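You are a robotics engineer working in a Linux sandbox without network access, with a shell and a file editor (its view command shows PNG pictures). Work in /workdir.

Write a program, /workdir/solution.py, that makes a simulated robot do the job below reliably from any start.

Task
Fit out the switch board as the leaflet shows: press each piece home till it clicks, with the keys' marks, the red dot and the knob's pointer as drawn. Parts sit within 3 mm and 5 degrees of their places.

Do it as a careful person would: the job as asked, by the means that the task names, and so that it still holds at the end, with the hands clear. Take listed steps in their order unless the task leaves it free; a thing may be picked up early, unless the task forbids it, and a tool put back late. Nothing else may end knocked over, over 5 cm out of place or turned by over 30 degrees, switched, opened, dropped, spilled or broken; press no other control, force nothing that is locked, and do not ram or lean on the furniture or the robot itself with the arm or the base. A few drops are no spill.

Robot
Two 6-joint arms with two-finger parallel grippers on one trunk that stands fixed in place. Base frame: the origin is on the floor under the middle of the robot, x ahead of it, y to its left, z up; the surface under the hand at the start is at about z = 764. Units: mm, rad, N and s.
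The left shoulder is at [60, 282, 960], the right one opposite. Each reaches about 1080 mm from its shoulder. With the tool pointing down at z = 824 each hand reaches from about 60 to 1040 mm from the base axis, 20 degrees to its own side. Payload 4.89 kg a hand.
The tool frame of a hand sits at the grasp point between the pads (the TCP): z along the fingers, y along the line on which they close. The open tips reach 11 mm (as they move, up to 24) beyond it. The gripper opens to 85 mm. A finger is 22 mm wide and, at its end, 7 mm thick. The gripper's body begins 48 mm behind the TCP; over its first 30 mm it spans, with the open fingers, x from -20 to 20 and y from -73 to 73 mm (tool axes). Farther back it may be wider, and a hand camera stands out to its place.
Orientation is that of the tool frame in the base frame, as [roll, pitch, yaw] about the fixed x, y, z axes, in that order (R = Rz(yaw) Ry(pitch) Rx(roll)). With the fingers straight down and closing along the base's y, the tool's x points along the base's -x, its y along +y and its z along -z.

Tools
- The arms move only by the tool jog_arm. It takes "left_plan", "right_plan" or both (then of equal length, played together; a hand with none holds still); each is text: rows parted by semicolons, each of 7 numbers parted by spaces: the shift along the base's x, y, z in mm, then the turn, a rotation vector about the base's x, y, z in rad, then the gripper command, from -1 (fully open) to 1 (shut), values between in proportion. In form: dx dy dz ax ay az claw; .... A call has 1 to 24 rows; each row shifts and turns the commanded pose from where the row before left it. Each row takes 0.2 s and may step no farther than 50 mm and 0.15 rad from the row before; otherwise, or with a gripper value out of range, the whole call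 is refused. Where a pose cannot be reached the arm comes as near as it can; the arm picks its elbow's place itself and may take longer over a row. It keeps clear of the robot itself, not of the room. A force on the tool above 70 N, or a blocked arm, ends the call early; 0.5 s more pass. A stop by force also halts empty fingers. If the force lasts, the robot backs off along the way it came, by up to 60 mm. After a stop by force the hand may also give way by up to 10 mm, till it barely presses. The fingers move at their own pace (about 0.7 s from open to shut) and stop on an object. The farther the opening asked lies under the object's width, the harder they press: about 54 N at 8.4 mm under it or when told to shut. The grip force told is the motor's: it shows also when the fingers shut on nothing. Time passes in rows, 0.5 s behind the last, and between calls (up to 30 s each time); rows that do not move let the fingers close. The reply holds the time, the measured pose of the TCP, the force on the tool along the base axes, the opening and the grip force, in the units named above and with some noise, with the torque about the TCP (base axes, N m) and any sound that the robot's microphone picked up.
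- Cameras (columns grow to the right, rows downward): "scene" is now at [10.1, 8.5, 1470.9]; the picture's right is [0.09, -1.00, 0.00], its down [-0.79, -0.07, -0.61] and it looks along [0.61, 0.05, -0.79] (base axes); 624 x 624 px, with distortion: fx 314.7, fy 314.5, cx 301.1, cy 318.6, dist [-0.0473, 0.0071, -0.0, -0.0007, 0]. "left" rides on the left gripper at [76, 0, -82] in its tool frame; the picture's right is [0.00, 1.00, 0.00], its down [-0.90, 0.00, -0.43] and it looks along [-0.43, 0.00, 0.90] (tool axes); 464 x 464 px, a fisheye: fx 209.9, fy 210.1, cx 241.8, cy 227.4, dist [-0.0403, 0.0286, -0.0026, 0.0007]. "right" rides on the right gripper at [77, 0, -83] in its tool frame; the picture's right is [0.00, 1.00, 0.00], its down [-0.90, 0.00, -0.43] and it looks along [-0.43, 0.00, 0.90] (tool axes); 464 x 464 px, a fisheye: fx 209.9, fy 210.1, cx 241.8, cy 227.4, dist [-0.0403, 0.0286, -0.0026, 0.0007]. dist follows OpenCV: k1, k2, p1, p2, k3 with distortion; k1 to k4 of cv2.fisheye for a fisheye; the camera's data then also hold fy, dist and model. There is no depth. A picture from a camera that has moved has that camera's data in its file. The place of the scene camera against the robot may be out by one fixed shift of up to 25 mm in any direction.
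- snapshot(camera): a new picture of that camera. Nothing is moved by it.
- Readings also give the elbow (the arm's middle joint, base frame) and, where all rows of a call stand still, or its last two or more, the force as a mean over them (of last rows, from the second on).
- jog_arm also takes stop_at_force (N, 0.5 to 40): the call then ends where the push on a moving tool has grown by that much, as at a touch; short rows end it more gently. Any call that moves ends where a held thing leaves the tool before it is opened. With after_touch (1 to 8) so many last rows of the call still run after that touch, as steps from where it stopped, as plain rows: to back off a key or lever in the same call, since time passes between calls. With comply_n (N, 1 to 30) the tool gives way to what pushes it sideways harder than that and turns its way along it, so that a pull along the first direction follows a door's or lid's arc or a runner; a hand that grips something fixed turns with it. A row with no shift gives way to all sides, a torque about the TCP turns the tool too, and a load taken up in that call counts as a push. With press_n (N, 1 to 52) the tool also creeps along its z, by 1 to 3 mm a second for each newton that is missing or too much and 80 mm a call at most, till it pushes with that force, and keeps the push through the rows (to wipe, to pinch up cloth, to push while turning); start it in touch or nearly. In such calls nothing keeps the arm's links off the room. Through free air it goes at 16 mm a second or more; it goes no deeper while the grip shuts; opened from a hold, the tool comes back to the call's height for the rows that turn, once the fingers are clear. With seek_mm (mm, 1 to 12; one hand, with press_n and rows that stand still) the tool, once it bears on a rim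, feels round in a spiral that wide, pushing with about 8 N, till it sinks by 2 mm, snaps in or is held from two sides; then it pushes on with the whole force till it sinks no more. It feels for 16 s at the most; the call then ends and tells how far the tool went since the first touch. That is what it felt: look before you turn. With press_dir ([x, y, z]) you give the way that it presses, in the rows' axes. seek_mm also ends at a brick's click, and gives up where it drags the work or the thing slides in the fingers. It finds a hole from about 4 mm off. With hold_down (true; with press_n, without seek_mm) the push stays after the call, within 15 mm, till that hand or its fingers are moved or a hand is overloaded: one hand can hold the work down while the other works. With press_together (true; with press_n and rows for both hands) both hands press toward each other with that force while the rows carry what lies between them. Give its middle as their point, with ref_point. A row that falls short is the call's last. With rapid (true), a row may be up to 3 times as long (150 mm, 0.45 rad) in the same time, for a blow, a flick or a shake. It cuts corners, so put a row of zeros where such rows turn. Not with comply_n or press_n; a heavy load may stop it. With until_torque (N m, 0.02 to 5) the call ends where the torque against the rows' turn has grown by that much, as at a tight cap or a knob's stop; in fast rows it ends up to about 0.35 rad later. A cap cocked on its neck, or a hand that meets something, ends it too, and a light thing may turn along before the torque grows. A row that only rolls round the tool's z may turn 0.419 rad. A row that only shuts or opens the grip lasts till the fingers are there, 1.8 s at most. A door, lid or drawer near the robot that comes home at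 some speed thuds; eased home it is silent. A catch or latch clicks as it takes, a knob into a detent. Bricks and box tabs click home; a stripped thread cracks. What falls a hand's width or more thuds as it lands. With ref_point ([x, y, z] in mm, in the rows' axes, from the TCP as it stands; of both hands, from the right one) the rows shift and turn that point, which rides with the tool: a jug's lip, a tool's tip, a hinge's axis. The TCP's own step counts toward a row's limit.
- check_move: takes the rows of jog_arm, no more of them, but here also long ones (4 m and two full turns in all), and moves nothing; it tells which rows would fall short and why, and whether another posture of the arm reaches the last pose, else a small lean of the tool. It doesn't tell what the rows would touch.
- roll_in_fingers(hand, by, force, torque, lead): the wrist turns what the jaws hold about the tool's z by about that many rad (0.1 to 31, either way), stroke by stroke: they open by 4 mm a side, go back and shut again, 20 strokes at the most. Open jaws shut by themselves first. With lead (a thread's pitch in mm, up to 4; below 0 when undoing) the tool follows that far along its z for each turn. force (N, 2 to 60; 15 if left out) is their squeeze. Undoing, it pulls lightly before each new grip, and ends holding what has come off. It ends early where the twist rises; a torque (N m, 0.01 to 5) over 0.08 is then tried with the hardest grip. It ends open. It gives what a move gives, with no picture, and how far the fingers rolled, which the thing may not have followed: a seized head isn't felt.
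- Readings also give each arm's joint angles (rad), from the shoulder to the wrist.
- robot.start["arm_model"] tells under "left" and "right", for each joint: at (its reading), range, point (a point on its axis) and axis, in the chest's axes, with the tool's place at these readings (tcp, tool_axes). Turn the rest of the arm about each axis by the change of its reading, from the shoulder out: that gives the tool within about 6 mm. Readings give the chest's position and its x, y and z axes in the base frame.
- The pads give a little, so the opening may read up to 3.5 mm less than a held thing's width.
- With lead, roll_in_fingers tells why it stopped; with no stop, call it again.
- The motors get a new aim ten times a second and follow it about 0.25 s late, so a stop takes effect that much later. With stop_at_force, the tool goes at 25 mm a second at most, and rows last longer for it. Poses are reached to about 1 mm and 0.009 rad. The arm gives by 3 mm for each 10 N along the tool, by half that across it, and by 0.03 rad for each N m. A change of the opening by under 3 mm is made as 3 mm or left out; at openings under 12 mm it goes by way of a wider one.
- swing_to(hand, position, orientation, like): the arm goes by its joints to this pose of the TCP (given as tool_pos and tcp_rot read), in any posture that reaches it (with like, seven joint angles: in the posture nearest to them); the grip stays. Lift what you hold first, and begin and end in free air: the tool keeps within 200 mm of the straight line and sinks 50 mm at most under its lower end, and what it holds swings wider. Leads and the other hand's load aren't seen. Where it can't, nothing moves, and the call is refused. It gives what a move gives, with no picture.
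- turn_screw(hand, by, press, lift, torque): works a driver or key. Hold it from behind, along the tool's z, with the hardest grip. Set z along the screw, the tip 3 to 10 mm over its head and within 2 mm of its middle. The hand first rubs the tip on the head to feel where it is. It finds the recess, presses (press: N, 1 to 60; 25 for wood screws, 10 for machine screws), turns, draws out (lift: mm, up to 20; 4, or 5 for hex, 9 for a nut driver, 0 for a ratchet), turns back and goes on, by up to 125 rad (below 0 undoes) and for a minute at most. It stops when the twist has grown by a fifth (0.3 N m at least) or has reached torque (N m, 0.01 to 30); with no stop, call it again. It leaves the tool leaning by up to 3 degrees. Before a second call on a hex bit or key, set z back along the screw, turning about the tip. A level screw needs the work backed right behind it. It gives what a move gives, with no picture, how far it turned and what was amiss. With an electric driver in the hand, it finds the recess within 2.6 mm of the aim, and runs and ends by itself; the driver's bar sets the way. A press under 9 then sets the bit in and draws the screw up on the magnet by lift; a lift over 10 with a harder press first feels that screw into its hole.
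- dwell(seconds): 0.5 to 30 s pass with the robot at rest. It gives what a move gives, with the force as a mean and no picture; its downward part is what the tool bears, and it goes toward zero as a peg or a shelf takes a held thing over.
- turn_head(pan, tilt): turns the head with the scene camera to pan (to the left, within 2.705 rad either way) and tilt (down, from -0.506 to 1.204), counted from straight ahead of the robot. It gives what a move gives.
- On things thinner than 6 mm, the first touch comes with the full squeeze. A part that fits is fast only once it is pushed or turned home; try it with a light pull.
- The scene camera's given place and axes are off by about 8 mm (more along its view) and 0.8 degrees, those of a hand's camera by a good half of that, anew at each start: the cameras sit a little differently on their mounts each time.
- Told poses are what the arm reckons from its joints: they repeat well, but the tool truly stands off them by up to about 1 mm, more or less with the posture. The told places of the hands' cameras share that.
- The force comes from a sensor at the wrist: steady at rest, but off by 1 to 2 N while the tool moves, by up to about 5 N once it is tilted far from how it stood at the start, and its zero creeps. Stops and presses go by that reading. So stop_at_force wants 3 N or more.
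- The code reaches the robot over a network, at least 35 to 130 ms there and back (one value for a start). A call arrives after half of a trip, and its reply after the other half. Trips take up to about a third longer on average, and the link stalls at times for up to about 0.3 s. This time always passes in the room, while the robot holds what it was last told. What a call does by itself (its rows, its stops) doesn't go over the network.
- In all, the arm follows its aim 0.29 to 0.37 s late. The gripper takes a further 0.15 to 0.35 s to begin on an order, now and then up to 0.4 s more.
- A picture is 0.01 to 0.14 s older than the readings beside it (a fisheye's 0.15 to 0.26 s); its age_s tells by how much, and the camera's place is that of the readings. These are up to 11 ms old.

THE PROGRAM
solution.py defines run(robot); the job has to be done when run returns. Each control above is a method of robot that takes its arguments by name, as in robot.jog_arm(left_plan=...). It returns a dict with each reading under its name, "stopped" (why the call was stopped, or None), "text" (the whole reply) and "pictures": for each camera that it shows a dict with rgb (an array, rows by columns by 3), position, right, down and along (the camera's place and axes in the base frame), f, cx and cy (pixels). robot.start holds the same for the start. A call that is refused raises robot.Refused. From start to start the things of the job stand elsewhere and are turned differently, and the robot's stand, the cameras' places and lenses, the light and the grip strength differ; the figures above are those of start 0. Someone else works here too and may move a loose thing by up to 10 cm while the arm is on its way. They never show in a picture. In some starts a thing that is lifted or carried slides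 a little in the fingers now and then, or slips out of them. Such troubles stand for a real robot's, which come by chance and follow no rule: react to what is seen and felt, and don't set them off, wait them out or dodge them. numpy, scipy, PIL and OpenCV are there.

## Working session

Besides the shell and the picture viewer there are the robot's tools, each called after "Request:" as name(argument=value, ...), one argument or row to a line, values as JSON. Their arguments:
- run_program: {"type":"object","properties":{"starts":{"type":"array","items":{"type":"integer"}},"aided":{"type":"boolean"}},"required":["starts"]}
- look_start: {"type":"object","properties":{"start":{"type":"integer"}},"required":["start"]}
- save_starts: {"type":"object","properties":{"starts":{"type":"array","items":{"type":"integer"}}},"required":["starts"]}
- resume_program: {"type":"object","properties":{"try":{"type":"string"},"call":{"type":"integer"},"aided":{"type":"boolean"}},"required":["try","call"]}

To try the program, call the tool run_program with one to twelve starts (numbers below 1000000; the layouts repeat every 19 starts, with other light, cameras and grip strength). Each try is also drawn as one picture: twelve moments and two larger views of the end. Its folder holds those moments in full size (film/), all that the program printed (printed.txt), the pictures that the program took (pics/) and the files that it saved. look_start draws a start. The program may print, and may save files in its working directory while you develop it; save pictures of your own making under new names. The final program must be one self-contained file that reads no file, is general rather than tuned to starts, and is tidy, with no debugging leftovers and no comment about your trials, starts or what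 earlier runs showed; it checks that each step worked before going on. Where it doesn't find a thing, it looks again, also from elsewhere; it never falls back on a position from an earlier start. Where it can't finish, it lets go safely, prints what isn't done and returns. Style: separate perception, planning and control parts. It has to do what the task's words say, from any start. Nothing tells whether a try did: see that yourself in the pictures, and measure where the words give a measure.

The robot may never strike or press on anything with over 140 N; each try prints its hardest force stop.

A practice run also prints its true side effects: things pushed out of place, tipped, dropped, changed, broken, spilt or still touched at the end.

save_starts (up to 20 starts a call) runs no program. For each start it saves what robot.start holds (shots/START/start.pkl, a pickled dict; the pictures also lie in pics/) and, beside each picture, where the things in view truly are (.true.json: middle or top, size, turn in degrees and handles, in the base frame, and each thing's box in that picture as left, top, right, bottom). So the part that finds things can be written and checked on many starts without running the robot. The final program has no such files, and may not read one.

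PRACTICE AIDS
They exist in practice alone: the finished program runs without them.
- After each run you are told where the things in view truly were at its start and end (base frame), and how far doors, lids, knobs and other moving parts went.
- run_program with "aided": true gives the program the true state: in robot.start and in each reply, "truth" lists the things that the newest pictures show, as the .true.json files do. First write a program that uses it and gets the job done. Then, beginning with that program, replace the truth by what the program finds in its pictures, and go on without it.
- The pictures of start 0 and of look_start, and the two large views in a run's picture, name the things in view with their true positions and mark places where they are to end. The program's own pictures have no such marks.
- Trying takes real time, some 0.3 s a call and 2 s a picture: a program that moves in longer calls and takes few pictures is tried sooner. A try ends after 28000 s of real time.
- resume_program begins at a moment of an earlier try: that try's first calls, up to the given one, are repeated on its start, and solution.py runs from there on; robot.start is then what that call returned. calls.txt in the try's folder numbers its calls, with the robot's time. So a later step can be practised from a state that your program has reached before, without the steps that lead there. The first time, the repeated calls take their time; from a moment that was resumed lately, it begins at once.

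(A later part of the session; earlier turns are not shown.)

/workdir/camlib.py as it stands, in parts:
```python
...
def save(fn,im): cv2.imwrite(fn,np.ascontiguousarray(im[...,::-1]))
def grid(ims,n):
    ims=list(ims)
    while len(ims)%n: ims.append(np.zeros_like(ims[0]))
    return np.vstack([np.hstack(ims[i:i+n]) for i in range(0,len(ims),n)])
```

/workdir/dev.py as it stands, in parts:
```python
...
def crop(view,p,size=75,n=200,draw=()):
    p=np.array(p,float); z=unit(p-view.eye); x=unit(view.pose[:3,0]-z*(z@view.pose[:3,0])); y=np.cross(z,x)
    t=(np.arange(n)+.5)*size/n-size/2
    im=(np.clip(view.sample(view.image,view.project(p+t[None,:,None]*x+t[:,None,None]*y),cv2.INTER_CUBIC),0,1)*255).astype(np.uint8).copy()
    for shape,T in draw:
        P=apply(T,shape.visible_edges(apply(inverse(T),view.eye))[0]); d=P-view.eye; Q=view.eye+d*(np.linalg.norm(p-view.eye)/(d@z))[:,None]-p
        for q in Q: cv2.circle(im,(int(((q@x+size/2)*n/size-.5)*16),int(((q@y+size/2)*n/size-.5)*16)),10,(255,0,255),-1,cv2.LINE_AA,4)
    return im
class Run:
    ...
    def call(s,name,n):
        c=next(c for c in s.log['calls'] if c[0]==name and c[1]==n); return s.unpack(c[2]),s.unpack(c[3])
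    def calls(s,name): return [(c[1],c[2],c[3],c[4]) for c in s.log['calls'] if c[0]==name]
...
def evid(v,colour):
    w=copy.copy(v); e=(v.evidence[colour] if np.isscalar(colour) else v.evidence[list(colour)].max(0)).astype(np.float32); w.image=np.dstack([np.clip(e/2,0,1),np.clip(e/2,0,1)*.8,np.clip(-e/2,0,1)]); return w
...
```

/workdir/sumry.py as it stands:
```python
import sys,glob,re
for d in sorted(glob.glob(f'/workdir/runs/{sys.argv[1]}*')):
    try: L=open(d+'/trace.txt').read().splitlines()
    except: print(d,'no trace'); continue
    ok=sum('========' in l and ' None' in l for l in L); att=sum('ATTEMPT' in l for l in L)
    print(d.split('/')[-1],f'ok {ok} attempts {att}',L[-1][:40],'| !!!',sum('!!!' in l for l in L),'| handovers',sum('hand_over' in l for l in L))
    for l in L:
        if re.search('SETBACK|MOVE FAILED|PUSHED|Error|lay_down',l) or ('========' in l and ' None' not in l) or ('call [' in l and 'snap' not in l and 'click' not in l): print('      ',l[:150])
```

```bash
cd /workdir && sed -n '/\[1341 /,/\[1474 /p' runs/016_start67/trace.txt | cut -c1-200; sed -n '/\[1269 /,/\[1841 /p' runs/016_start64/trace.txt | cut -c1-170 | head -70
cat > t_a.py <<'E'
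from dev import *
ims=[]
for name,lo,hi in (('016_start67',663,690),('016_start64',662,690)):
    r=Run(name)
    for n,a,res,T in r.calls('find_parts'):
        if lo<n<hi:
            (views,bench,xs,ys),_=r.call('find_parts',n)
            t=[t for t in T if t['name']=='china fuse'][0]; print(n,t,len(views))
            row=[crop(v,t['centre'],110,240) for v in views[:4]]
            ims+=row+[crop(evid(views[0],CREAM),t['centre'],110,240)]
            break
save('pics/a.png',grid(ims,5))
E
python3 t_a.py
```

```text
[1341 #663] SETBACK the part slipped out of the fingers [705.  108.3 899.3]
[1357 #669] track_board [-1.   1.1 -1.1] 0.68 s0.87 n297 (0.0s)
[1364 #677] find_parts : (0.0s)
[1366 #678] lookout [ -48.  -131.9   79.2]
[1377 #680] feel right touch=False off [-0.5 -0.3  0.9] F[-0.9  0.   0.7] (0.0s)
[1377 #682] track_board [ 0.7  0.2 -0.3] 0.68 s0.94 n275 (0.1s)
[1377 #682] track_board [ 0.  -1.7  1.3] 0.30 s0.91 n121 (0.0s)
[1377 #682] find_seated None (0.1s)
[1377 #682] ATTEMPT china fuse
[1418 #710] find_parts :
        two-pin socket [ 649.3 -273.4  788. ] tilt0 yaw63 m5194 f1.79 s0.81 l0.00 k0.33 ERR[ 1.3 -1.4 -0. ] t0 y0
        fan regulator [ 852.9 -284.1  791.9] tilt0 yaw-116 m3832 f1.49 s0.77 l0.00 k0.27 ERR[ 0.9 -1.1  0.9] t0 y-0
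        night lamp [ 653.7 -158.8  784.8] tilt90 yaw49 m1707 f1.72 s0.62 l0.01 k0.00 ERR[ 0.7 -0.8  0.8] t2 y0
        fan knob [ 592.4 -113.4  780.4] tilt0 yaw-58 m859 f1.14 s0.76 l0.01 k0.31 ERR[ 0.4 -0.4 -0.6] t0 y2 (4.7s)
[1474 #748] find_parts :
[1269 #662] SETBACK the part slipped out of the fingers [605.3  57.5 903. ]
[1281 #667] track_board [ 0.2 -0.4  0.3] -0.08 s0.88 n306 (0.0s)
[1289 #675] find_parts : (0.6s)
[1291 #676] lookout [ -48.  -131.9   79.2]
[1303 #679] feel right touch=False off [-1.5 -0.6  0.1] F[ 0.  -2.5  0.2] (0.0s)
[1303 #681] track_board [-0.2  0.2 -0.2] 0.02 s0.90 n247 (0.1s)
[1303 #681] track_board [-0.1 -0.2  0.1] -0.02 s0.94 n117 (0.0s)
[1303 #681] find_seated None (0.1s)
[1303 #681] ATTEMPT china fuse
[1343 #709] find_parts :
        two-pin socket [ 504.2 -289.2  788.6] tilt0 yaw114 m5173 f1.85 s0.85 l0.00 k0.26 ERR[ 0.2 -0.2  0.6] t0 y-0
        fan regulator [ 815.8 -252.9  789.1] tilt16 yaw-22 m2754 f1.42 s0.69 l0.05 k0.04 ERR[-0.2  0.1  0.1] t-1 y-2
        night lamp [ 557.8 -220.1  784.2] tilt89 yaw165 m1610 f1.52 s0.63 l0.01 k0.00 ERR[-0.2 -0.1  0.2] t1 y0
        fan knob [ 468.8 -186.8  777.7] tilt28 yaw23 m1154 f1.38 s0.82 l0.00 k0.31 ERR[-0.2  0.2 -0.3] t2 y0 (3.9s)
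[1396 #747] find_parts :
        two-pin socket [ 504.1 -289.1  788.6] tilt0 yaw114 m5508 f1.83 s0.89 l0.00 k0.31 ERR[ 0.1 -0.1  0.6] t0 y-0
        fan regulator [ 815.5 -252.8  789.6] tilt17 yaw-22 m3183 f1.46 s0.71 l0.04 k0.17 ERR[-0.5  0.2  0.6] t-0 y-2
        night lamp [ 557.5 -220.   785.4] tilt90 yaw-128 m1573 f1.57 s0.62 l0.01 k0.00 ERR[-0.5  0.   1.4] t2 y0
        fan knob [ 468.8 -186.5  777.5] tilt27 yaw25 m1221 f1.52 s0.83 l0.02 k0.31 ERR[-0.2  0.5 -0.5] t1 y0 (9.8s)
[1396 #747] SETBACK it is not to be seen None
[1413 #750] track_board [0.2 0.  0.4] -0.10 s0.91 n306 (0.0s)
[1413 #750] ATTEMPT china fuse
[1444 #775] find_parts :
        two-pin socket [ 504.2 -289.2  788.3] tilt1 yaw114 m5457 f1.88 s0.89 l0.00 k0.27 ERR[ 0.2 -0.2  0.3] t1 y-0
        fan regulator [ 815.5 -252.5  789.7] tilt15 yaw-22 m2684 f1.42 s0.67 l0.02 k0.09 ERR[-0.5  0.5  0.7] t-2 y-2
        night lamp [ 557.7 -219.9  784.4] tilt91 yaw34 m1383 f1.50 s0.61 l0.00 k0.00 ERR[-0.3  0.1  0.4] t3 y0
        fan knob [ 468.7 -186.6  777.8] tilt28 yaw24 m1153 f1.41 s0.78 l0.01 k0.32 ERR[-0.3  0.4 -0.2] t2 y0 (3.8s)
[1496 #813] find_parts :
        two-pin socket [ 503.9 -289.2  788.9] tilt0 yaw114 m5474 f1.82 s0.90 l0.00 k0.30 ERR[-0.1 -0.2  0.9] t0 y-0
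        fan regulator [ 815.7 -252.9  789.5] tilt16 yaw-22 m3214 f1.43 s0.69 l0.02 k0.20 ERR[-0.3  0.1  0.5] t-1 y-2
        night lamp [ 557.3 -220.1  785.8] tilt90 yaw11 m1323 f1.38 s0.57 l0.01 k0.00 ERR[-0.7 -0.1  1.8] t2 y0
        fan knob [ 468.7 -186.6  777.7] tilt27 yaw25 m1182 f1.45 s0.81 l0.00 k0.33 ERR[-0.3  0.4 -0.3] t1 y0 (10.5s)
[1496 #813] SETBACK it is not to be seen None
[1514 #816] track_board [-0.2 -0.1 -0.4] -0.00 s0.90 n306 (0.0s)
[1514 #816] ATTEMPT china fuse
[1545 #841] find_parts :
        two-pin socket [ 504.1 -288.9  788.6] tilt0 yaw114 m5511 f1.85 s0.90 l0.00 k0.28 ERR[0.1 0.1 0.6] t0 y-0
        fan regulator [ 815.7 -253.3  788.4] tilt16 yaw-22 m3223 f1.44 s0.71 l0.03 k0.18 ERR[-0.3 -0.3 -0.6] t-1 y-2
        night lamp [ 557.6 -219.9  785.5] tilt90 yaw28 m1644 f1.57 s0.64 l0.01 k0.00 ERR[-0.4  0.1  1.5] t2 y0
        fan knob [ 468.7 -186.6  777.5] tilt27 yaw26 m1231 f1.41 s0.84 l0.01 k0.34 ERR[-0.3  0.4 -0.5] t1 y0
        china fuse [594.3  81.2 825.1] tilt122 yaw0 m823 f0.76 s0.65 l0.07 k0.35 ERR[-1.7  0.2  2.1] t-1 y0 (5.3s)
[1545 #841] pick china fuse [594.3  81.2 825.1] L cost4.69 w44/58 firm0.64 skew0.00 lean2.13 toollean0.00 at[594.3  81.2 836.9] (4.3s)
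[1563 #846] find_parts : (0.5s)
[1563 #846] SETBACK it is not where it was [594.3  81.2 825.1]
[1571 #849] track_board [ 1.1 -0.3  0.2] -0.09 s0.91 n306 (0.0s)
[1579 #857] find_parts :
        china fuse [597.5  83.8 807.6] tilt151 yaw-1 m496 f0.88 s0.42 l0.12 k0.17 ERR[  1.5   2.8 -15.4] t28 y0 !!! (1.3s)
[1582 #858] lookout [ -48.  -131.9   79.2]
[1595 #862] feel right touch=False off [ 0.2 -1.5 -1. ] F[ 0.  -2.8 -0.4] (0.0s)
[1595 #864] track_board [-1.3  0.3 -0.1] 0.07 s0.95 n226 (0.1s)
[1595 #864] track_board [ 0.2  0.1 -0. ] -0.05 s0.97 n118 (0.1s)
[1595 #864] find_seated None (0.1s)
[1595 #864] ATTEMPT china fuse
[1595 #864] pick china fuse [597.5  83.8 807.6] L cost2.78 w36/50 firm0.47 skew0.00 lean2.13 toollean0.50 at[597.2  94.6 831.5] (0.7s)
[1610 #870] find_parts :
        china fuse [596.8  85.8 802.9] tilt155 yaw177 m567 f1.25 s0.50 l0.07 k-0.14 ERR[  0.8   4.8 -20.1] t32 y0 !!! (0.6s)
[1610 #870] pick china fuse [596.8  85.8 802.9] L cost3.90 w16/30 firm0.94 skew0.00 lean2.91 toollean0.36 at[602.9  96.9 834. ] (1.1s)
[1619 #873] feel left touch=False off [-0.2  0.2 -0.4] F[ 0.4 -0.1  2.6] (0.0s)
[1619 #874] still_there False (0.0s)
[1619 #874] SETBACK it has moved [596.8  85.8 802.9]
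[1628 #879] track_board [ 1.2 -0.2  0.1] -0.04 s0.94 n297 (0.0s)
[1636 #887] find_parts :
        china fuse [595.7  81.3 824. ] tilt122 yaw-0 m1045 f0.96 s0.63 l0.04 k0.15 ERR[-0.3  0.3  1. ] t-1 y0 (1.4s)
[1639 #888] lookout [ -48.  -131.9   79.2]
[1652 #891] feel right touch=False off [-0.1 -1.  -0.9] F[-0.3 -2.6 -0.1] (0.0s)
[1652 #893] track_board [-0.9  0.2 -0.1] -0.02 s0.95 n233 (0.1s)
[1652 #893] track_board [-0.3  0.2 -0.1] -0.02 s0.97 n115 (0.1s)
[1652 #893] find_seated None (0.1s)
[1652 #893] ATTEMPT china fuse
[1652 #893] pick china fuse [595.7  81.3 824. ] L cost4.72 w44/58 firm0.61 skew0.00 lean2.13 toollean0.01 at[595.9  81.3 837.3] (3.5s)
677 {'name': 'china fuse', 'centre': [694.0, 99.0, 823.0], 'tilt': 82, 'yaw': 90.0} 4
675 {'name': 'china fuse', 'centre': [596.0, 81.0, 823.0], 'tilt': 123, 'yaw': -90.0} 4
```

View /workdir/pics/a.png

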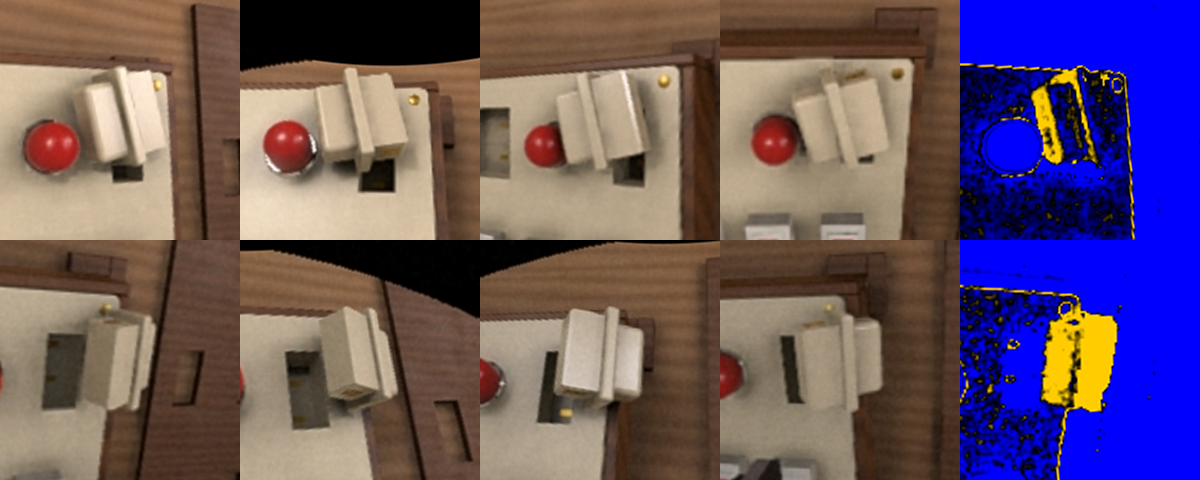

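```bash
cd /workdir && for r in 012 013 014 015; do python3 sumry.py $r; done | cut -c1-170 | grep -v PUSHED | head -90
```

```text
012_start38 ok 7 attempts 26 [1071 #562] cpu 138.341155602 | !!! 2 | handovers 5
       [ 449 #244] SETBACK there is no room to grip it [897.2 279.3 784.9]
       [ 554 #303] SETBACK it is not where it was [587.3  38.  783.5]
       [ 695 #379] SETBACK there is no room to grip it [ 876.2 -197.3  789.1]
       [ 727 #394] SETBACK there is no room to grip it [ 876.6 -197.1  789.2]
       [ 751 #406] SETBACK there is no room to grip it [ 876.2 -197.4  790.2]
       [ 775 #418] SETBACK there is no room to grip it [ 876.2 -197.4  790.2]
       [ 798 #430] SETBACK there is no room to grip it [ 876.2 -197.4  790.2]
       [ 822 #442] SETBACK there is no room to grip it [ 876.2 -197.4  790.2]
       [ 846 #454] SETBACK there is no room to grip it [ 876.2 -197.4  790.2]
       [ 870 #466] SETBACK there is no room to grip it [ 876.2 -197.4  790.2]
       [ 876 #467] fill ======== two-pin socket there is no room to grip it (28.0s)
       [ 876 #467] SETBACK there is no room to grip it [619.5 -52.7 791.8]
       [ 895 #478] SETBACK there is no room to grip it [619.7 -52.8 791.6]
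       [ 919 #490] SETBACK there is no room to grip it [619.7 -52.8 791.5]
       [ 943 #502] SETBACK there is no room to grip it [619.7 -52.8 791.5]
       [ 968 #514] SETBACK there is no room to grip it [619.7 -52.8 791.5]
       [ 993 #526] SETBACK there is no room to grip it [619.7 -52.8 791.5]
       [1018 #538] SETBACK there is no room to grip it [619.7 -52.8 791.5]
       [1044 #550] SETBACK there is no room to grip it [619.7 -52.8 791.5]
       [1052 #551] fill ======== fan regulator there is no room to grip it (40.5s)
       [1052 #551] SETBACK there is no room to grip it [ 876.2 -197.4  790.2]
           if STATE['attempts'] > 26: raise RuntimeError('too many attempts')
       RuntimeError: too many attempts
012_start42 ok 2 attempts 26 [ 696 #363] cpu 131.095689994 | !!! 0 | handovers 1
       [ 246 #129] SETBACK there is no room to grip it [884.9 315.8 784. ]
       [ 271 #142] SETBACK there is no room to grip it [885.4 315.8 783.8]
       [ 291 #153] SETBACK there is no room to grip it [885.4 315.8 783.8]
       [ 311 #164] SETBACK there is no room to grip it [885.4 315.8 783.8]
       [ 331 #175] SETBACK there is no room to grip it [885.4 315.8 783.8]
       [ 352 #186] SETBACK there is no room to grip it [885.4 315.9 783.8]
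       [ 372 #197] SETBACK there is no room to grip it [885.4 315.9 783.8]
       [ 392 #208] SETBACK there is no room to grip it [885.4 315.9 783.8]
       [ 399 #209] fill ======== piano switch there is no room to grip it (28.4s)
       [ 399 #209] SETBACK there is no room to grip it [885.4 315.9 783.8]
       [ 413 #219] SETBACK there is no room to grip it [885.4 315.9 783.8]
       [ 434 #230] SETBACK there is no room to grip it [885.4 315.9 783.8]
       [ 454 #241] SETBACK there is no room to grip it [885.4 315.9 783.8]
       [ 474 #252] SETBACK there is no room to grip it [885.4 315.9 783.8]
       [ 494 #263] SETBACK there is no room to grip it [885.4 315.9 783.8]
       [ 515 #274] SETBACK there is no room to grip it [885.4 315.9 783.8]
       [ 536 #285] SETBACK there is no room to grip it [885.4 315.9 783.8]
       [ 544 #286] fill ======== piano switch there is no room to grip it (32.8s)
       [ 544 #286] SETBACK there is no room to grip it [722.5 259.7 788.5]
       [ 559 #296] SETBACK there is no room to grip it [722.5 259.7 788.5]
       [ 580 #307] SETBACK there is no room to grip it [722.5 259.7 788.5]
       [ 602 #318] SETBACK there is no room to grip it [722.5 259.7 788.5]
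       [ 623 #329] SETBACK there is no room to grip it [722.5 259.7 788.5]
       [ 644 #340] SETBACK there is no room to grip it [722.5 259.7 788.5]
       [ 666 #351] SETBACK there is no room to grip it [722.5 259.7 788.5]
       [ 687 #362] SETBACK there is no room to grip it [722.5 259.7 788.5]
       [ 696 #363] fill ======== bell push there is no room to grip it (41.3s)
           if STATE['attempts'] > 26: raise RuntimeError('too many attempts')
       RuntimeError: too many attempts
012_start45 ok 9 attempts 26 [1006 #570] cpu 104.992484071 | !!! 3 | handovers 4
       [ 309 #174] SETBACK there is no room to grip it [796.8 163.9 784.2]
       [ 331 #187] SETBACK there is no room to grip it [796.8 163.9 784.2]
       [ 349 #198] SETBACK there is no room to grip it [796.8 163.9 784.2]
       [ 366 #209] SETBACK there is no room to grip it [796.8 163.9 784.2]
       [ 383 #220] SETBACK there is no room to grip it [796.8 163.9 784.2]
       [ 401 #231] SETBACK there is no room to grip it [796.8 163.9 784.2]
       [ 417 #242] SETBACK there is no room to grip it [796.8 163.9 784.2]
       [ 435 #253] SETBACK there is no room to grip it [796.8 163.9 784.2]
       [ 440 #254] fill ======== piano switch there is no room to grip it (19.1s)
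       [ 840 #473] SETBACK there is no room to grip it [ 559.  -219.3  784.4]
       [ 866 #487] SETBACK there is no room to grip it [ 559.  -219.3  784.4]
       [ 886 #499] SETBACK there is no room to grip it [ 559.  -219.3  784.4]
       [ 906 #511] SETBACK there is no room to grip it [ 559.  -219.3  784.4]
       [ 926 #523] SETBACK there is no room to grip it [ 559.  -219.3  784.4]
       [ 946 #535] SETBACK there is no room to grip it [ 559.  -219.3  784.4]
       [ 967 #547] SETBACK there is no room to grip it [ 559.  -219.3  784.4]
       [ 988 #559] SETBACK there is no room to grip it [ 559.  -219.3  784.4]
       [ 992 #560] fill ======== night lamp there is no room to grip it (21.2s)
       [ 992 #560] SETBACK there is no room to grip it [796.8 163.9 784.2]
           if STATE['attempts'] > 26: raise RuntimeError('too many attempts')
       RuntimeError: too many attempts
012_start49 ok 11 attempts 12 [ 925 #510] cpu 86.433623972 | !!! 2 | handovers 5
       [ 795 #444] SETBACK the other hand cannot take it None
       [ 810 #450] lay_down at [417.1 -39.7 777.3] (0.1s)
013_start39 ok 11 attempts 11 [ 846 #450] cpu 82.855385986 | !!! 0 | handovers 5
013_start40 ok 11 attempts 13 [1086 #575] cpu 106.279705608 | !!! 3 | handovers 6
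       [ 561 #298] call [] stopped in row 7 (left hand): the held thing left the tool; the commanded pose is now the measured one (0.0s)
       [ 563 #299] SETBACK the part slipped out of the fingers [503.2  80.1 818.3]
       [ 563 #299] MOVE FAILED left [503.2  80.1 818.3] -> [503.5  80.2 818.6] z [  -2.    3. -100.] x [-88. -48.   1.] [-0.1  0.1 -0. ] [0.4 0.4 1.9 2.3 1.6
       [ 656 #354] SETBACK it did not stay in its seat [606.5 108.  812.6]
       [ 780 #413] call [] stopped in row 7 (right hand): the held thing left the tool; the commanded pose is now the measured one (0.0s)
       [ 781 #414] SETBACK the part slipped out of the fingers [595.2  -7.7 895.3]
       [ 781 #414] MOVE FAILED right [595.2  -7.7 895.3] -> [606.7  14.3 893.4] z [   0.    1. -100.] x [ -1. 100.   1.] [  0.3   0.1 -32.6] [0.5 0.6 1.5 2. 
       [ 799 #422] call [] stopped in row 3 (right hand): the force on the tool passed its limit at 80 N (the readings are from after the stop); the commande
       [ 799 #422] SETBACK the right hand did not get where it was sent None
```

```bash
cd /workdir && python3 sumry.py 013 | cut -c1-150 | tail -n +9 | grep -v "no room" | head -40;  python3 sumry.py 014 | cut -c1-150; sed -n '/\[ 561 #298/,/\[ 700 /p' runs/013_start40/trace.txt | cut -c1-190 | head -60
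```

```text
       [ 781 #414] MOVE FAILED right [595.2  -7.7 895.3] -> [606.7  14.3 893.4] z [   0.    1. -100.] x [ -1. 100.   1.] [  0.3   0.1 -32.6] [0.5 0.6 
       [ 799 #422] call [] stopped in row 3 (right hand): the force on the tool passed its limit at 80 N (the readings are from after the stop); the c
       [ 799 #422] SETBACK the right hand did not get where it was sent None
       [ 799 #422] MOVE FAILED right [486.7 -10.8 840.3] -> [486.2 -11.8 821.8] z [ 34.  40. -85.] x [ 77. -64.   0.] [-1.2  1.8 -0.1] [ 0.4  0.5  2.2
013_start41 ok 11 attempts 11 [ 836 #452] cpu 80.859216483 | !!! 1 | handovers 5
013_start42 ok 11 attempts 13 [1075 #549] cpu 90.965720139 | !!! 0 | handovers 6
       [ 506 #255] SETBACK it is not where it was [579.5 300.5 784.4]
       [ 871 #445] call [] stopped in row 5 (right hand): it sank and bears again, or is held from two sides; the commanded pose is now the measured o
       [ 878 #449] call ['heard: pop'] None (0.0s)
       [ 901 #464] SETBACK it has moved [ 826.4 -282.7  784.5]
       [1048 #538] push_in PUSHED (0.1s)
013_start43 ok 11 attempts 11 [ 895 #469] cpu 81.820661707 | !!! 1 | handovers 6
013_start44 ok 10 attempts 26 [1222 #609] cpu 124.973304204 | !!! 2 | handovers 6
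013_start46 ok 11 attempts 12 [ 938 #506] cpu 85.781157944 | !!! 0 | handovers 6
       [ 340 #184] SETBACK the other hand cannot take it None
       [ 353 #190] lay_down at [ 462.2 -138.9  775.7] (0.1s)
013_start47 ok 11 attempts 12 [ 887 #477] cpu 89.646776758 | !!! 1 | handovers 5
       [ 652 #354] SETBACK it has moved [ 566.8 -100.2  791.3]
014_start44 ok 11 attempts 12 [1178 #559] cpu 84.915367372 | !!! 2 | handovers 7
       [ 443 #210] SETBACK the other hand cannot take it None
       [ 471 #220] lay_down at [467.5 -90.6 776.9] (0.1s)
       [1152 #549] push_in PUSHED (0.1s)
014_start48 ok 11 attempts 11 [ 972 #488] cpu 72.112863863 | !!! 0 | handovers 5
       [ 669 #340] push_in PUSHED (0.0s)
014_start50 ok 11 attempts 11 [ 918 #472] cpu 76.036102779 | !!! 0 | handovers 6
014_start51 ok 11 attempts 13 [1002 #532] cpu 87.213781298 | !!! 0 | handovers 6
       [ 400 #216] SETBACK it has moved [849.9 197.  784.5]
       [ 757 #406] SETBACK the other hand cannot take it None
       [ 776 #413] lay_down at [ 413.5 -140.6  785.7] (0.0s)
014_start52 ok 11 attempts 11 [ 942 #478] cpu 68.812418456 | !!! 0 | handovers 6
014_start53 ok 11 attempts 11 [1024 #492] cpu 72.820666353 | !!! 0 | handovers 7
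014_start54 ok 11 attempts 12 [ 956 #491] cpu 93.536546708 | !!! 0 | handovers 5
       [ 250 #128] SETBACK the other hand cannot take it None
       [ 272 #136] lay_down at [517.1 176.9 777.1] (0.1s)
014_start55 ok 11 attempts 13 [ 987 #510] cpu 82.574966837 | !!! 2 | handovers 6
       [ 351 #182] SETBACK it has moved [784.5 178.  784.5]
       [ 533 #277] SETBACK it is not where it was [494.2 -41.6 784.5]
014_start56 ok 11 attempts 12 [1114 #552] cpu 90.094628708 | !!! 0 | handovers 6
       [ 751 #377] push_in PUSHED (0.0s)
       [ 863 #430] call [] stopped in row 6 (right hand): the held thing left the tool; the commanded pose is now the measured one (0.0s)
       [ 865 #431] SETBACK the part slipped out of the fingers [ 762.4 -325.8  833.3]
       [ 865 #431] MOVE FAILED right [ 762.4 -325.8  833.3] -> [ 762.6 -325.9  832.9] z [   0.   -0. -100.] x [-20. -98.   0.] [ 0.   0.1 -0. ] [-0.1 
       [ 866 #432] call [] stopped in row 3 (right hand): the held thing left the tool; the commanded pose is now the measured one (0.0s)
014_start57 ok 11 attempts 11 [ 924 #476] cpu 74.76695808 | !!! 1 | handovers 5
       [ 675 #348] push_in PUSHED (0.0s)
[ 561 #298] call [] stopped in row 7 (left hand): the held thing left the tool; the commanded pose is now the measured one (0.0s)
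[ 563 #299] SETBACK the part slipped out of the fingers [503.2  80.1 818.3]
[ 563 #299] MOVE FAILED left [503.2  80.1 818.3] -> [503.5  80.2 818.6] z [  -2.    3. -100.] x [-88. -48.   1.] [-0.1  0.1 -0. ] [0.4 0.4 1.9 2.3 1.6 0.9] 0.1 | right_joint angles: [-0.428,
[ 573 #304] track_board [-0.5 -0.2 -0.6] 0.12 s0.92 n306 (0.0s)
[ 581 #312] find_parts :
        china fuse [499.1  87.2 783.2] tilt90 yaw119 m2104 f1.83 s0.69 l0.00 k0.00 ERR[-0.9  0.2  0.2] t0 y0
        night lamp [517.4 -76.4 783.8] tilt88 yaw-131 m1829 f1.63 s0.66 l0.00 k0.00 ERR[-0.6 -0.4 -0.2] t0 y0 (1.5s)
[ 581 #312] ATTEMPT china fuse
[ 581 #312] pick china fuse [499.1  87.2 783.2] L cost1.99 w44/58 firm0.60 skew0.00 lean1.57 toollean0.00 at[499.1  87.2 797. ] (0.3s)
[ 588 #316] find_parts :
        china fuse [498.9  86.9 783.2] tilt90 yaw-61 m2246 f1.87 s0.76 l0.01 k0.00 ERR[-1.1 -0.1  0.2] t0 y0 (0.6s)
[ 588 #316] pick china fuse [498.9  86.9 783.2] L cost1.98 w44/58 firm0.60 skew0.00 lean1.57 toollean0.00 at[498.9  86.9 797. ] (0.2s)
[ 593 #320] refine [0. 0. 0.] [ 0. -0. -0.] ERR[-1.1 -0.1  0.2] t0 y0 (0.1s)
[ 599 #322] feel left touch=False off [ 0.1  0.1 -0.1] F[ 0.2 -0.3  0.5] (0.0s)
[ 602 #323] shut left gap 44.1 F[ 0.7 -0.9  2.4] (0.0s)
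[ 618 #332] find_held china fuse [401.9   8.7 862.4] tilt43 yaw-20 m845 f1.23 s0.61 l0.00 k0.00 ERR[-0.1 -0.3  0.4] t-2 y0 slid [-0.5  0.5  0.1] [ 0.3  1.6 -0. ] (0.2s)
[ 624 #334] feel right touch=False off [-0.2 -0.6 -0.1] F[ 1.2  0.1 -0.4] (0.0s)
[ 625 #335] shut right gap 14.5 F[1.4 0.5 0.2] (0.0s)
[ 628 #337] hand_over to right (0.8s)
[ 636 #340] lookout [ -0.  140.4  79.2]
[ 640 #344] track_board [ 0.5 -0.3  0.4] 0.51 s0.93 n288 (0.1s)
[ 640 #344] track_board [-1.  -0.  -0.4] 0.01 s0.81 n192 (0.1s)
[ 640 #344] find_held china fuse [607.2 108.1 871.5] tilt1 yaw-0 m47 f0.09 s0.57 l0.00 k0.20 ERR[ 0.2 -0.9  1.5] t0 y-0 slid [ 0.6  0.2 -0.5] [ 1.3  0.1 -0.2] (0.2s)
[ 640 #344] line_up home [606.1 108.7 844.1] lean 1.4 (0.9s)
[ 646 #346] feel right touch=True off [0.3 0.3 2.3] F[ 0.6 -0.7  0.3] (0.0s)
[ 648 #347] press 24 {'comply_n': 6} [606.4 109.1 846.1] F[-4.4 -5.3 23.8] gap13.9 (0.0s)
[ 650 #348] call ['heard: snap'] None (0.0s)
[ 650 #348] press 33 {'comply_n': 6} [606.3 108.7 845.1] F[-3.8 -3.  31.2] gap13.9 (0.0s)
[ 652 #349] press 2 {} [606.1 108.4 845.2] F[2.1 2.  1.2] gap13.9 (0.0s)
[ 656 #354] track_board [-0.1  0.1  0. ] 0.50 s0.94 n285 (0.1s)
[ 656 #354] track_board [-0.9  1.9 -0.4] 0.01 s0.81 n154 (0.0s)
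[ 656 #354] find_seated None (0.1s)
[ 656 #354] SETBACK it did not stay in its seat [606.5 108.  812.6]
[ 672 #360] track_board [-0.5 -0.  -0.7] 0.23 s0.86 n306 (0.0s)
[ 675 #361] lookout [ -48.  -131.9   79.2]
[ 684 #366] track_board [-0.3 -0.4  0.1] 0.21 s0.95 n264 (0.1s)
[ 684 #366] track_board [ 0.1 -0.   0.3] 0.43 s0.92 n136 (0.1s)
[ 684 #366] find_seated china fuse [606.2 108.  814.9] tilt0 yaw0 m266 f0.50 s0.62 l0.05 k0.00 ERR[-0.8 -0.  -0.1] t0 y0 off [-0.   0.2  0.5] (0.1s)
[ 684 #366] fill ======== china fuse None (10.7s)
[ 684 #366] ATTEMPT two-pin socket
[ 684 #366] pick two-pin socket [ 818.9 -223.3  786.5] R cost0.61 w46/60 firm0.99 skew0.00 lean0.00 toollean0.24 at[ 820.5 -232.8  811.9] (0.7s)
[ 698 #373] find_parts :
        two-pin socket [ 819.1 -223.6  788. ] tilt14 yaw64 m4747 f1.91 s0.82 l0.06 k0.27 ERR[-0.9 -0.6  2. ] t0 y1 (0.6s)
[ 698 #373] pick two-pin socket [ 819.1 -223.6  788. ] R cost0.62 w46/60 firm0.99 skew0.00 lean0.00 toollean0.25 at[ 820.8 -233.4  813.3] (0.7s)
[ 704 #377] refine [-0.  -0.1 -0.2] [-0.5  0.1  0.1] ERR[-1.  -0.6  1.8] t1 y1 (0.1s)
[ 710 #379] feel right touch=False off [ 0.4  0.3 -0. ] F[-0.2 -1.2 -0.7] (0.0s)
[ 712 #380] shut right gap 46.1 F[-0.4 -1.3 -0.6] (0.0s)
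[ 719 #383] lookout [ 48.  131.9  77.2]
[ 724 #387] track_board [0.1 0.6 0.5] 0.58 s0.89 n215 (0.1s)
[ 724 #387] track_board [ 0.3 -0.4 -0.5] 0.13 s0.95 n226 (0.0s)
[ 724 #387] find_held two-pin socket [607.4 -56.  867.4] tilt1 yaw0 m1240 f0.68 s0.66 l0.05 k0.33 ERR[-0.6  0.   1.4] t0 y0 slid [-0.3  0.   0.7] [0.5 1.3 0.1] (0.3s)
[ 724 #387] line_up home [596.4 -56.2 838.8] lean 1.6 (0.9s)
[ 730 #389] feel right touch=True off [0.1 0.4 1.9] F[ 0.1 -1.   0.3] (0.0s)
[ 732 #390] press 24 {'comply_n': 6} [596.2 -55.7 840. ] F[-6.5 -4.6 23.8] gap46.1 (0.0s)
[ 734 #391] call ['heard: snap'] None (0.0s)
[ 734 #391] press 33 {'comply_n': 6} [596.4 -55.9 839.3] F[-6.9 -5.  33. ] gap46.1 (0.0s)
[ 736 #392] press 2 {} [596.5 -55.9 839.3] F[ 2.5 -0.3  2. ] gap46.1 (0.0s)
[ 740 #397] track_board [0.1 0.  0.3] 0.56 s0.90 n215 (0.1s)
[ 740 #397] track_board [ 0.4 -0.4 -0.9] 0.13 s0.95 n174 (0.1s)
[ 740 #397] find_seated two-pin socket [607.4 -55.8 813.7] tilt0 yaw0 m4631 f1.91 s0.78 l0.00 k0.28 ERR[-0.6  0.2  0.7] t0 y0 off [-0.  -0.   0.3] (0.1s)
```

```bash
cd /workdir && sed -n '/\[ 787 #387/,/\[1140 /p' runs/016_start72/trace.txt | grep -v "track_board\|lookout\|^   " | cut -c1-180 | head -70; cat ed.py
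```

```text
[ 787 #387] SETBACK the part slipped out of the fingers [730.4 -71.  892.3]
[ 815 #402] find_parts :
[ 831 #407] feel left touch=False off [-0.7  0.2  1.2] F[-0.3 -1.5  0.8] (0.0s)
[ 831 #409] find_seated None (0.1s)
[ 831 #409] ATTEMPT piano switch
[ 831 #409] pick piano switch [745.3 -59.6 829.4] R cost4.41 w44/58 firm0.98 skew0.00 lean0.00 toollean0.00 at[745.2 -59.6 847.6] (2.5s)
[ 844 #415] find_parts :
[ 844 #415] pick piano switch [744.6 -59.9 829.1] R cost4.41 w44/58 firm0.98 skew0.00 lean0.00 toollean0.00 at[744.6 -59.9 847.3] (2.3s)
[ 852 #418] feel right touch=False off [0.1 0.6 0. ] F[ 1.7 -1.3  0.4] (0.0s)
[ 852 #419] refine [0.3 0.  0. ] [-0.   0.  -0.3] ERR[0.9 0.2 0.1] t0 y-0 (0.1s)
[ 855 #420] feel right touch=False off [-0.5 -0.5 -0.5] F[ 1.3 -0.9  1.5] (0.0s)
[ 858 #421] feel right touch=False off [-0.2 -0.4  0.6] F[ 1.7 -1.   1.2] (0.0s)
[ 860 #422] shut right gap 44.0 F[ 1.4 -1.4  1.8] (0.0s)
[ 869 #428] find_held piano switch [730.8 -70.4 868.5] tilt0 yaw1 m1793 f1.38 s0.67 l0.08 k0.35 ERR[ 0.8 -0.4 -0.5] t0 y1 slid [-0.3  0.2  0.3] [-0.1 -0.1 -0.3] (0.3s)
[ 869 #428] line_up home [730.  -70.1 832.1] lean 0.1 (0.9s)
[ 874 #429] feel right touch=False off [ 0.7 -0.2 -0.1] F[ 1.5 -1.4  1.7] (0.0s)
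[ 877 #430] feel right touch=True off [-0.8 -0.2  2.6] F[ 1.1 -1.4  1.7] (0.0s)
[ 879 #431] press 24 {'comply_n': 6} [729.3 -70.2 834.5] F[-4.3 -3.8 23.9] gap44.0 (0.0s)
[ 880 #432] press 33 {'comply_n': 6} [729.3 -70.2 834.5] F[-2.8 -4.  31.3] gap44.0 (0.0s)
[ 882 #433] press 42 {'comply_n': 6} [729.3 -70.2 834.5] F[-4.9 -3.2 41.6] gap44.0 (0.0s)
[ 884 #434] press 52 {'comply_n': 6} [729.3 -70.2 834.5] F[-3.8 -4.4 50.7] gap44.0 (0.0s)
[ 885 #435] press 12 {} [729.3 -70.3 834.6] F[ 5.4  1.1 12.4] gap44.0 (0.0s)
[ 887 #436] press 2 {} [728.6 -71.1 834.4] F[ 4.7 -0.8  2.5] gap44.0 (0.0s)
[ 887 #438] find_seated piano switch [729.3 -70.9 815.6] tilt0 yaw0 m1211 f1.38 s0.62 l0.18 k0.41 ERR[1.3 0.1 0.6] t0 y0 off [-0.2 -0.3  3.1] (0.1s)
[ 893 #443] find_seated piano switch [729.5 -70.7 814.4] tilt0 yaw0 m1940 f1.71 s0.61 l0.00 k0.43 ERR[1.5 0.3 0.4] t0 y0 off [-0.1 -0.   1.8] (0.1s)
[ 906 #448] feel right touch=False off [ 0.1 -0.2 -0. ] F[ 1.8 -1.1  1.7] (0.0s)
[ 908 #449] feel right touch=True off [ 0.4 -0.3 19.8] F[ 1.7 -1.2  2.7] (0.0s)
[ 910 #450] press 24 {'comply_n': 3} [730.7 -70.7 853.7] F[-0.6 -4.2 23.8] gap0.0 (0.0s)
[ 912 #451] press 33 {'comply_n': 3} [730.3 -70.6 853.5] F[-1.9 -1.3 31.5] gap0.0 (0.0s)
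[ 913 #452] press 42 {'comply_n': 3} [730.  -70.7 853. ] F[-2.3 -3.3 39. ] gap0.0 (0.0s)
[ 915 #453] press 52 {'comply_n': 3} [729.3 -70.5 852.6] F[-1.9 -3.1 51.5] gap0.0 (0.0s)
[ 918 #455] press 12 {} [727.6 -71.1 853.7] F[ 4.  -0.3 13.2] gap0.0 (0.0s)
[ 920 #456] press 2 {} [725.9 -72.  853.9] F[ 1.8 -1.3  1.8] gap0.0 (0.0s)
[ 921 #457] push_in PUSHED (0.1s)
[ 933 #461] feel left touch=False off [ 0.2 -0.1 -0.6] F[-0.3 -1.2  0.4] (0.0s)
[ 933 #463] find_seated piano switch [729.2 -70.2 814.8] tilt0 yaw0 m1388 f1.48 s0.61 l0.01 k0.37 ERR[1.2 0.8 0.8] t0 y0 off [-0.1 -0.1  1.6] (0.1s)
[ 946 #469] feel right touch=False off [0.1 0.8 0.5] F[ 1.5 -1.3  1.4] (0.0s)
[ 948 #470] feel right touch=True off [ 0.3  0.6 19.4] F[ 1.5 -1.6  2.9] (0.0s)
[ 949 #471] press 24 {'comply_n': 3} [730.5 -69.6 853.7] F[-1.3 -0.9 22.9] gap0.0 (0.0s)
[ 951 #472] press 33 {'comply_n': 3} [730.2 -69.7 853.4] F[-2.1 -2.7 33.7] gap0.0 (0.0s)
[ 953 #473] press 42 {'comply_n': 3} [729.8 -69.3 853.2] F[-1.7 -2.7 39.8] gap0.0 (0.0s)
[ 954 #474] press 52 {'comply_n': 3} [728.8 -69.2 852.5] F[-0.9 -2.4 49.5] gap0.0 (0.0s)
[ 958 #476] press 12 {} [727.9 -69.8 853.8] F[ 5.5  2.1 13.6] gap0.0 (0.0s)
[ 959 #477] press 2 {} [726.1 -71.5 853.6] F[ 2.1 -0.8  2.5] gap0.0 (0.0s)
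[ 961 #478] push_in PUSHED (0.1s)
[ 973 #482] feel left touch=False off [-0.  -0.5  0.8] F[-0.3 -0.5  0.3] (0.0s)
[ 973 #484] find_seated piano switch [729.1 -70.5 814.9] tilt0 yaw0 m1355 f1.49 s0.59 l0.03 k0.38 ERR[1.1 0.5 0.9] t0 y0 off [-0.2 -0.3  1.3] (0.1s)
[ 985 #490] feel right touch=False off [-0.1  0.4  0.2] F[ 1.3 -0.8  1.9] (0.0s)
[ 987 #491] feel right touch=True off [ 0.2  0.3 19. ] F[ 1.1 -1.2  2.7] (0.0s)
[ 989 #492] press 24 {'comply_n': 3} [730.4 -69.8 853.8] F[-1.5 -3.1 22.8] gap0.0 (0.0s)
[ 990 #493] press 33 {'comply_n': 3} [730.1 -70.  853.5] F[-2.1 -2.  33.4] gap0.0 (0.0s)
[ 992 #494] press 42 {'comply_n': 3} [729.6 -69.8 853.1] F[-2.5 -2.8 41.5] gap0.0 (0.0s)
[ 994 #495] press 52 {'comply_n': 3} [728.9 -69.8 852.7] F[-1.2 -2.6 50.4] gap0.0 (0.0s)
[ 997 #497] press 12 {} [726.7 -71.2 853.4] F[ 3.1 -2.6 14.5] gap0.0 (0.0s)
[ 998 #498] press 2 {} [725.9 -71.2 853.8] F[ 1.1 -0.8  1.8] gap0.0 (0.0s)
[1000 #499] push_in PUSHED (0.1s)
[1012 #503] feel left touch=False off [ 0.3 -0.8  1.5] F[-0.6 -1.4  0.1] (0.0s)
[1012 #503] SETBACK it does not click home [729.3 -70.2 812.6]
[1040 #518] find_parts :
[1053 #522] feel left touch=False off [0.4 0.5 0.9] F[-0.4 -1.9 -0.4] (0.0s)
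[1053 #524] find_seated piano switch [729.4 -70.3 814.9] tilt0 yaw0 m1391 f1.49 s0.61 l0.02 k0.38 ERR[1.4 0.7 0.9] t0 y0 off [-0.  -0.   1.6] (0.1s)
[1066 #530] feel right touch=False off [ 0.4 -0.4 -0.4] F[ 1.1 -1.2  1.6] (0.0s)
[1068 #531] feel right touch=True off [ 0.5  0.1 19.3] F[ 1.4 -1.5  2.6] (0.0s)
[1069 #532] press 24 {'comply_n': 3} [731.2 -69.8 853.8] F[ 1.  -3.6 24.1] gap0.0 (0.0s)
[1071 #533] press 33 {'comply_n': 3} [730.8 -69.8 853.5] F[-1.9 -2.6 33.1] gap0.0 (0.0s)
[1073 #534] press 42 {'comply_n': 3} [730.3 -69.8 853. ] F[-1.9 -3.8 41.5] gap0.0 (0.0s)
[1074 #535] press 52 {'comply_n': 3} [729.6 -70.  852.6] F[-4.6 -3.3 52.8] gap0.0 (0.0s)
[1077 #537] press 12 {} [728.8 -70.6 854. ] F[ 6.3  0.9 13.8] gap0.0 (0.0s)
[1079 #538] press 2 {} [726.  -71.3 854. ] F[ 1.7 -0.9  3.5] gap0.0 (0.0s)
[1080 #539] push_in PUSHED (0.1s)
def sub(f,a,b,n=1):
    s=open(f).read(); assert s.count(a)>=1,(f,a); open(f,'w').write(s.replace(a,b) if n==0 else s.replace(a,b,n))
def cut(f,a,b,new=''):
    s=open(f).read(); i=s.index(a); j=s.index(b,i) if b else len(s); open(f,'w').write(s[:i]+new+s[j:])
A,B,C,CS,D,EP,F='src/a_geometry.py src/b_shapes.py src/c_perception.py src/c_search.py src/d_kinematics.py src/e_planning.py src/f_control.py'.split()
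```

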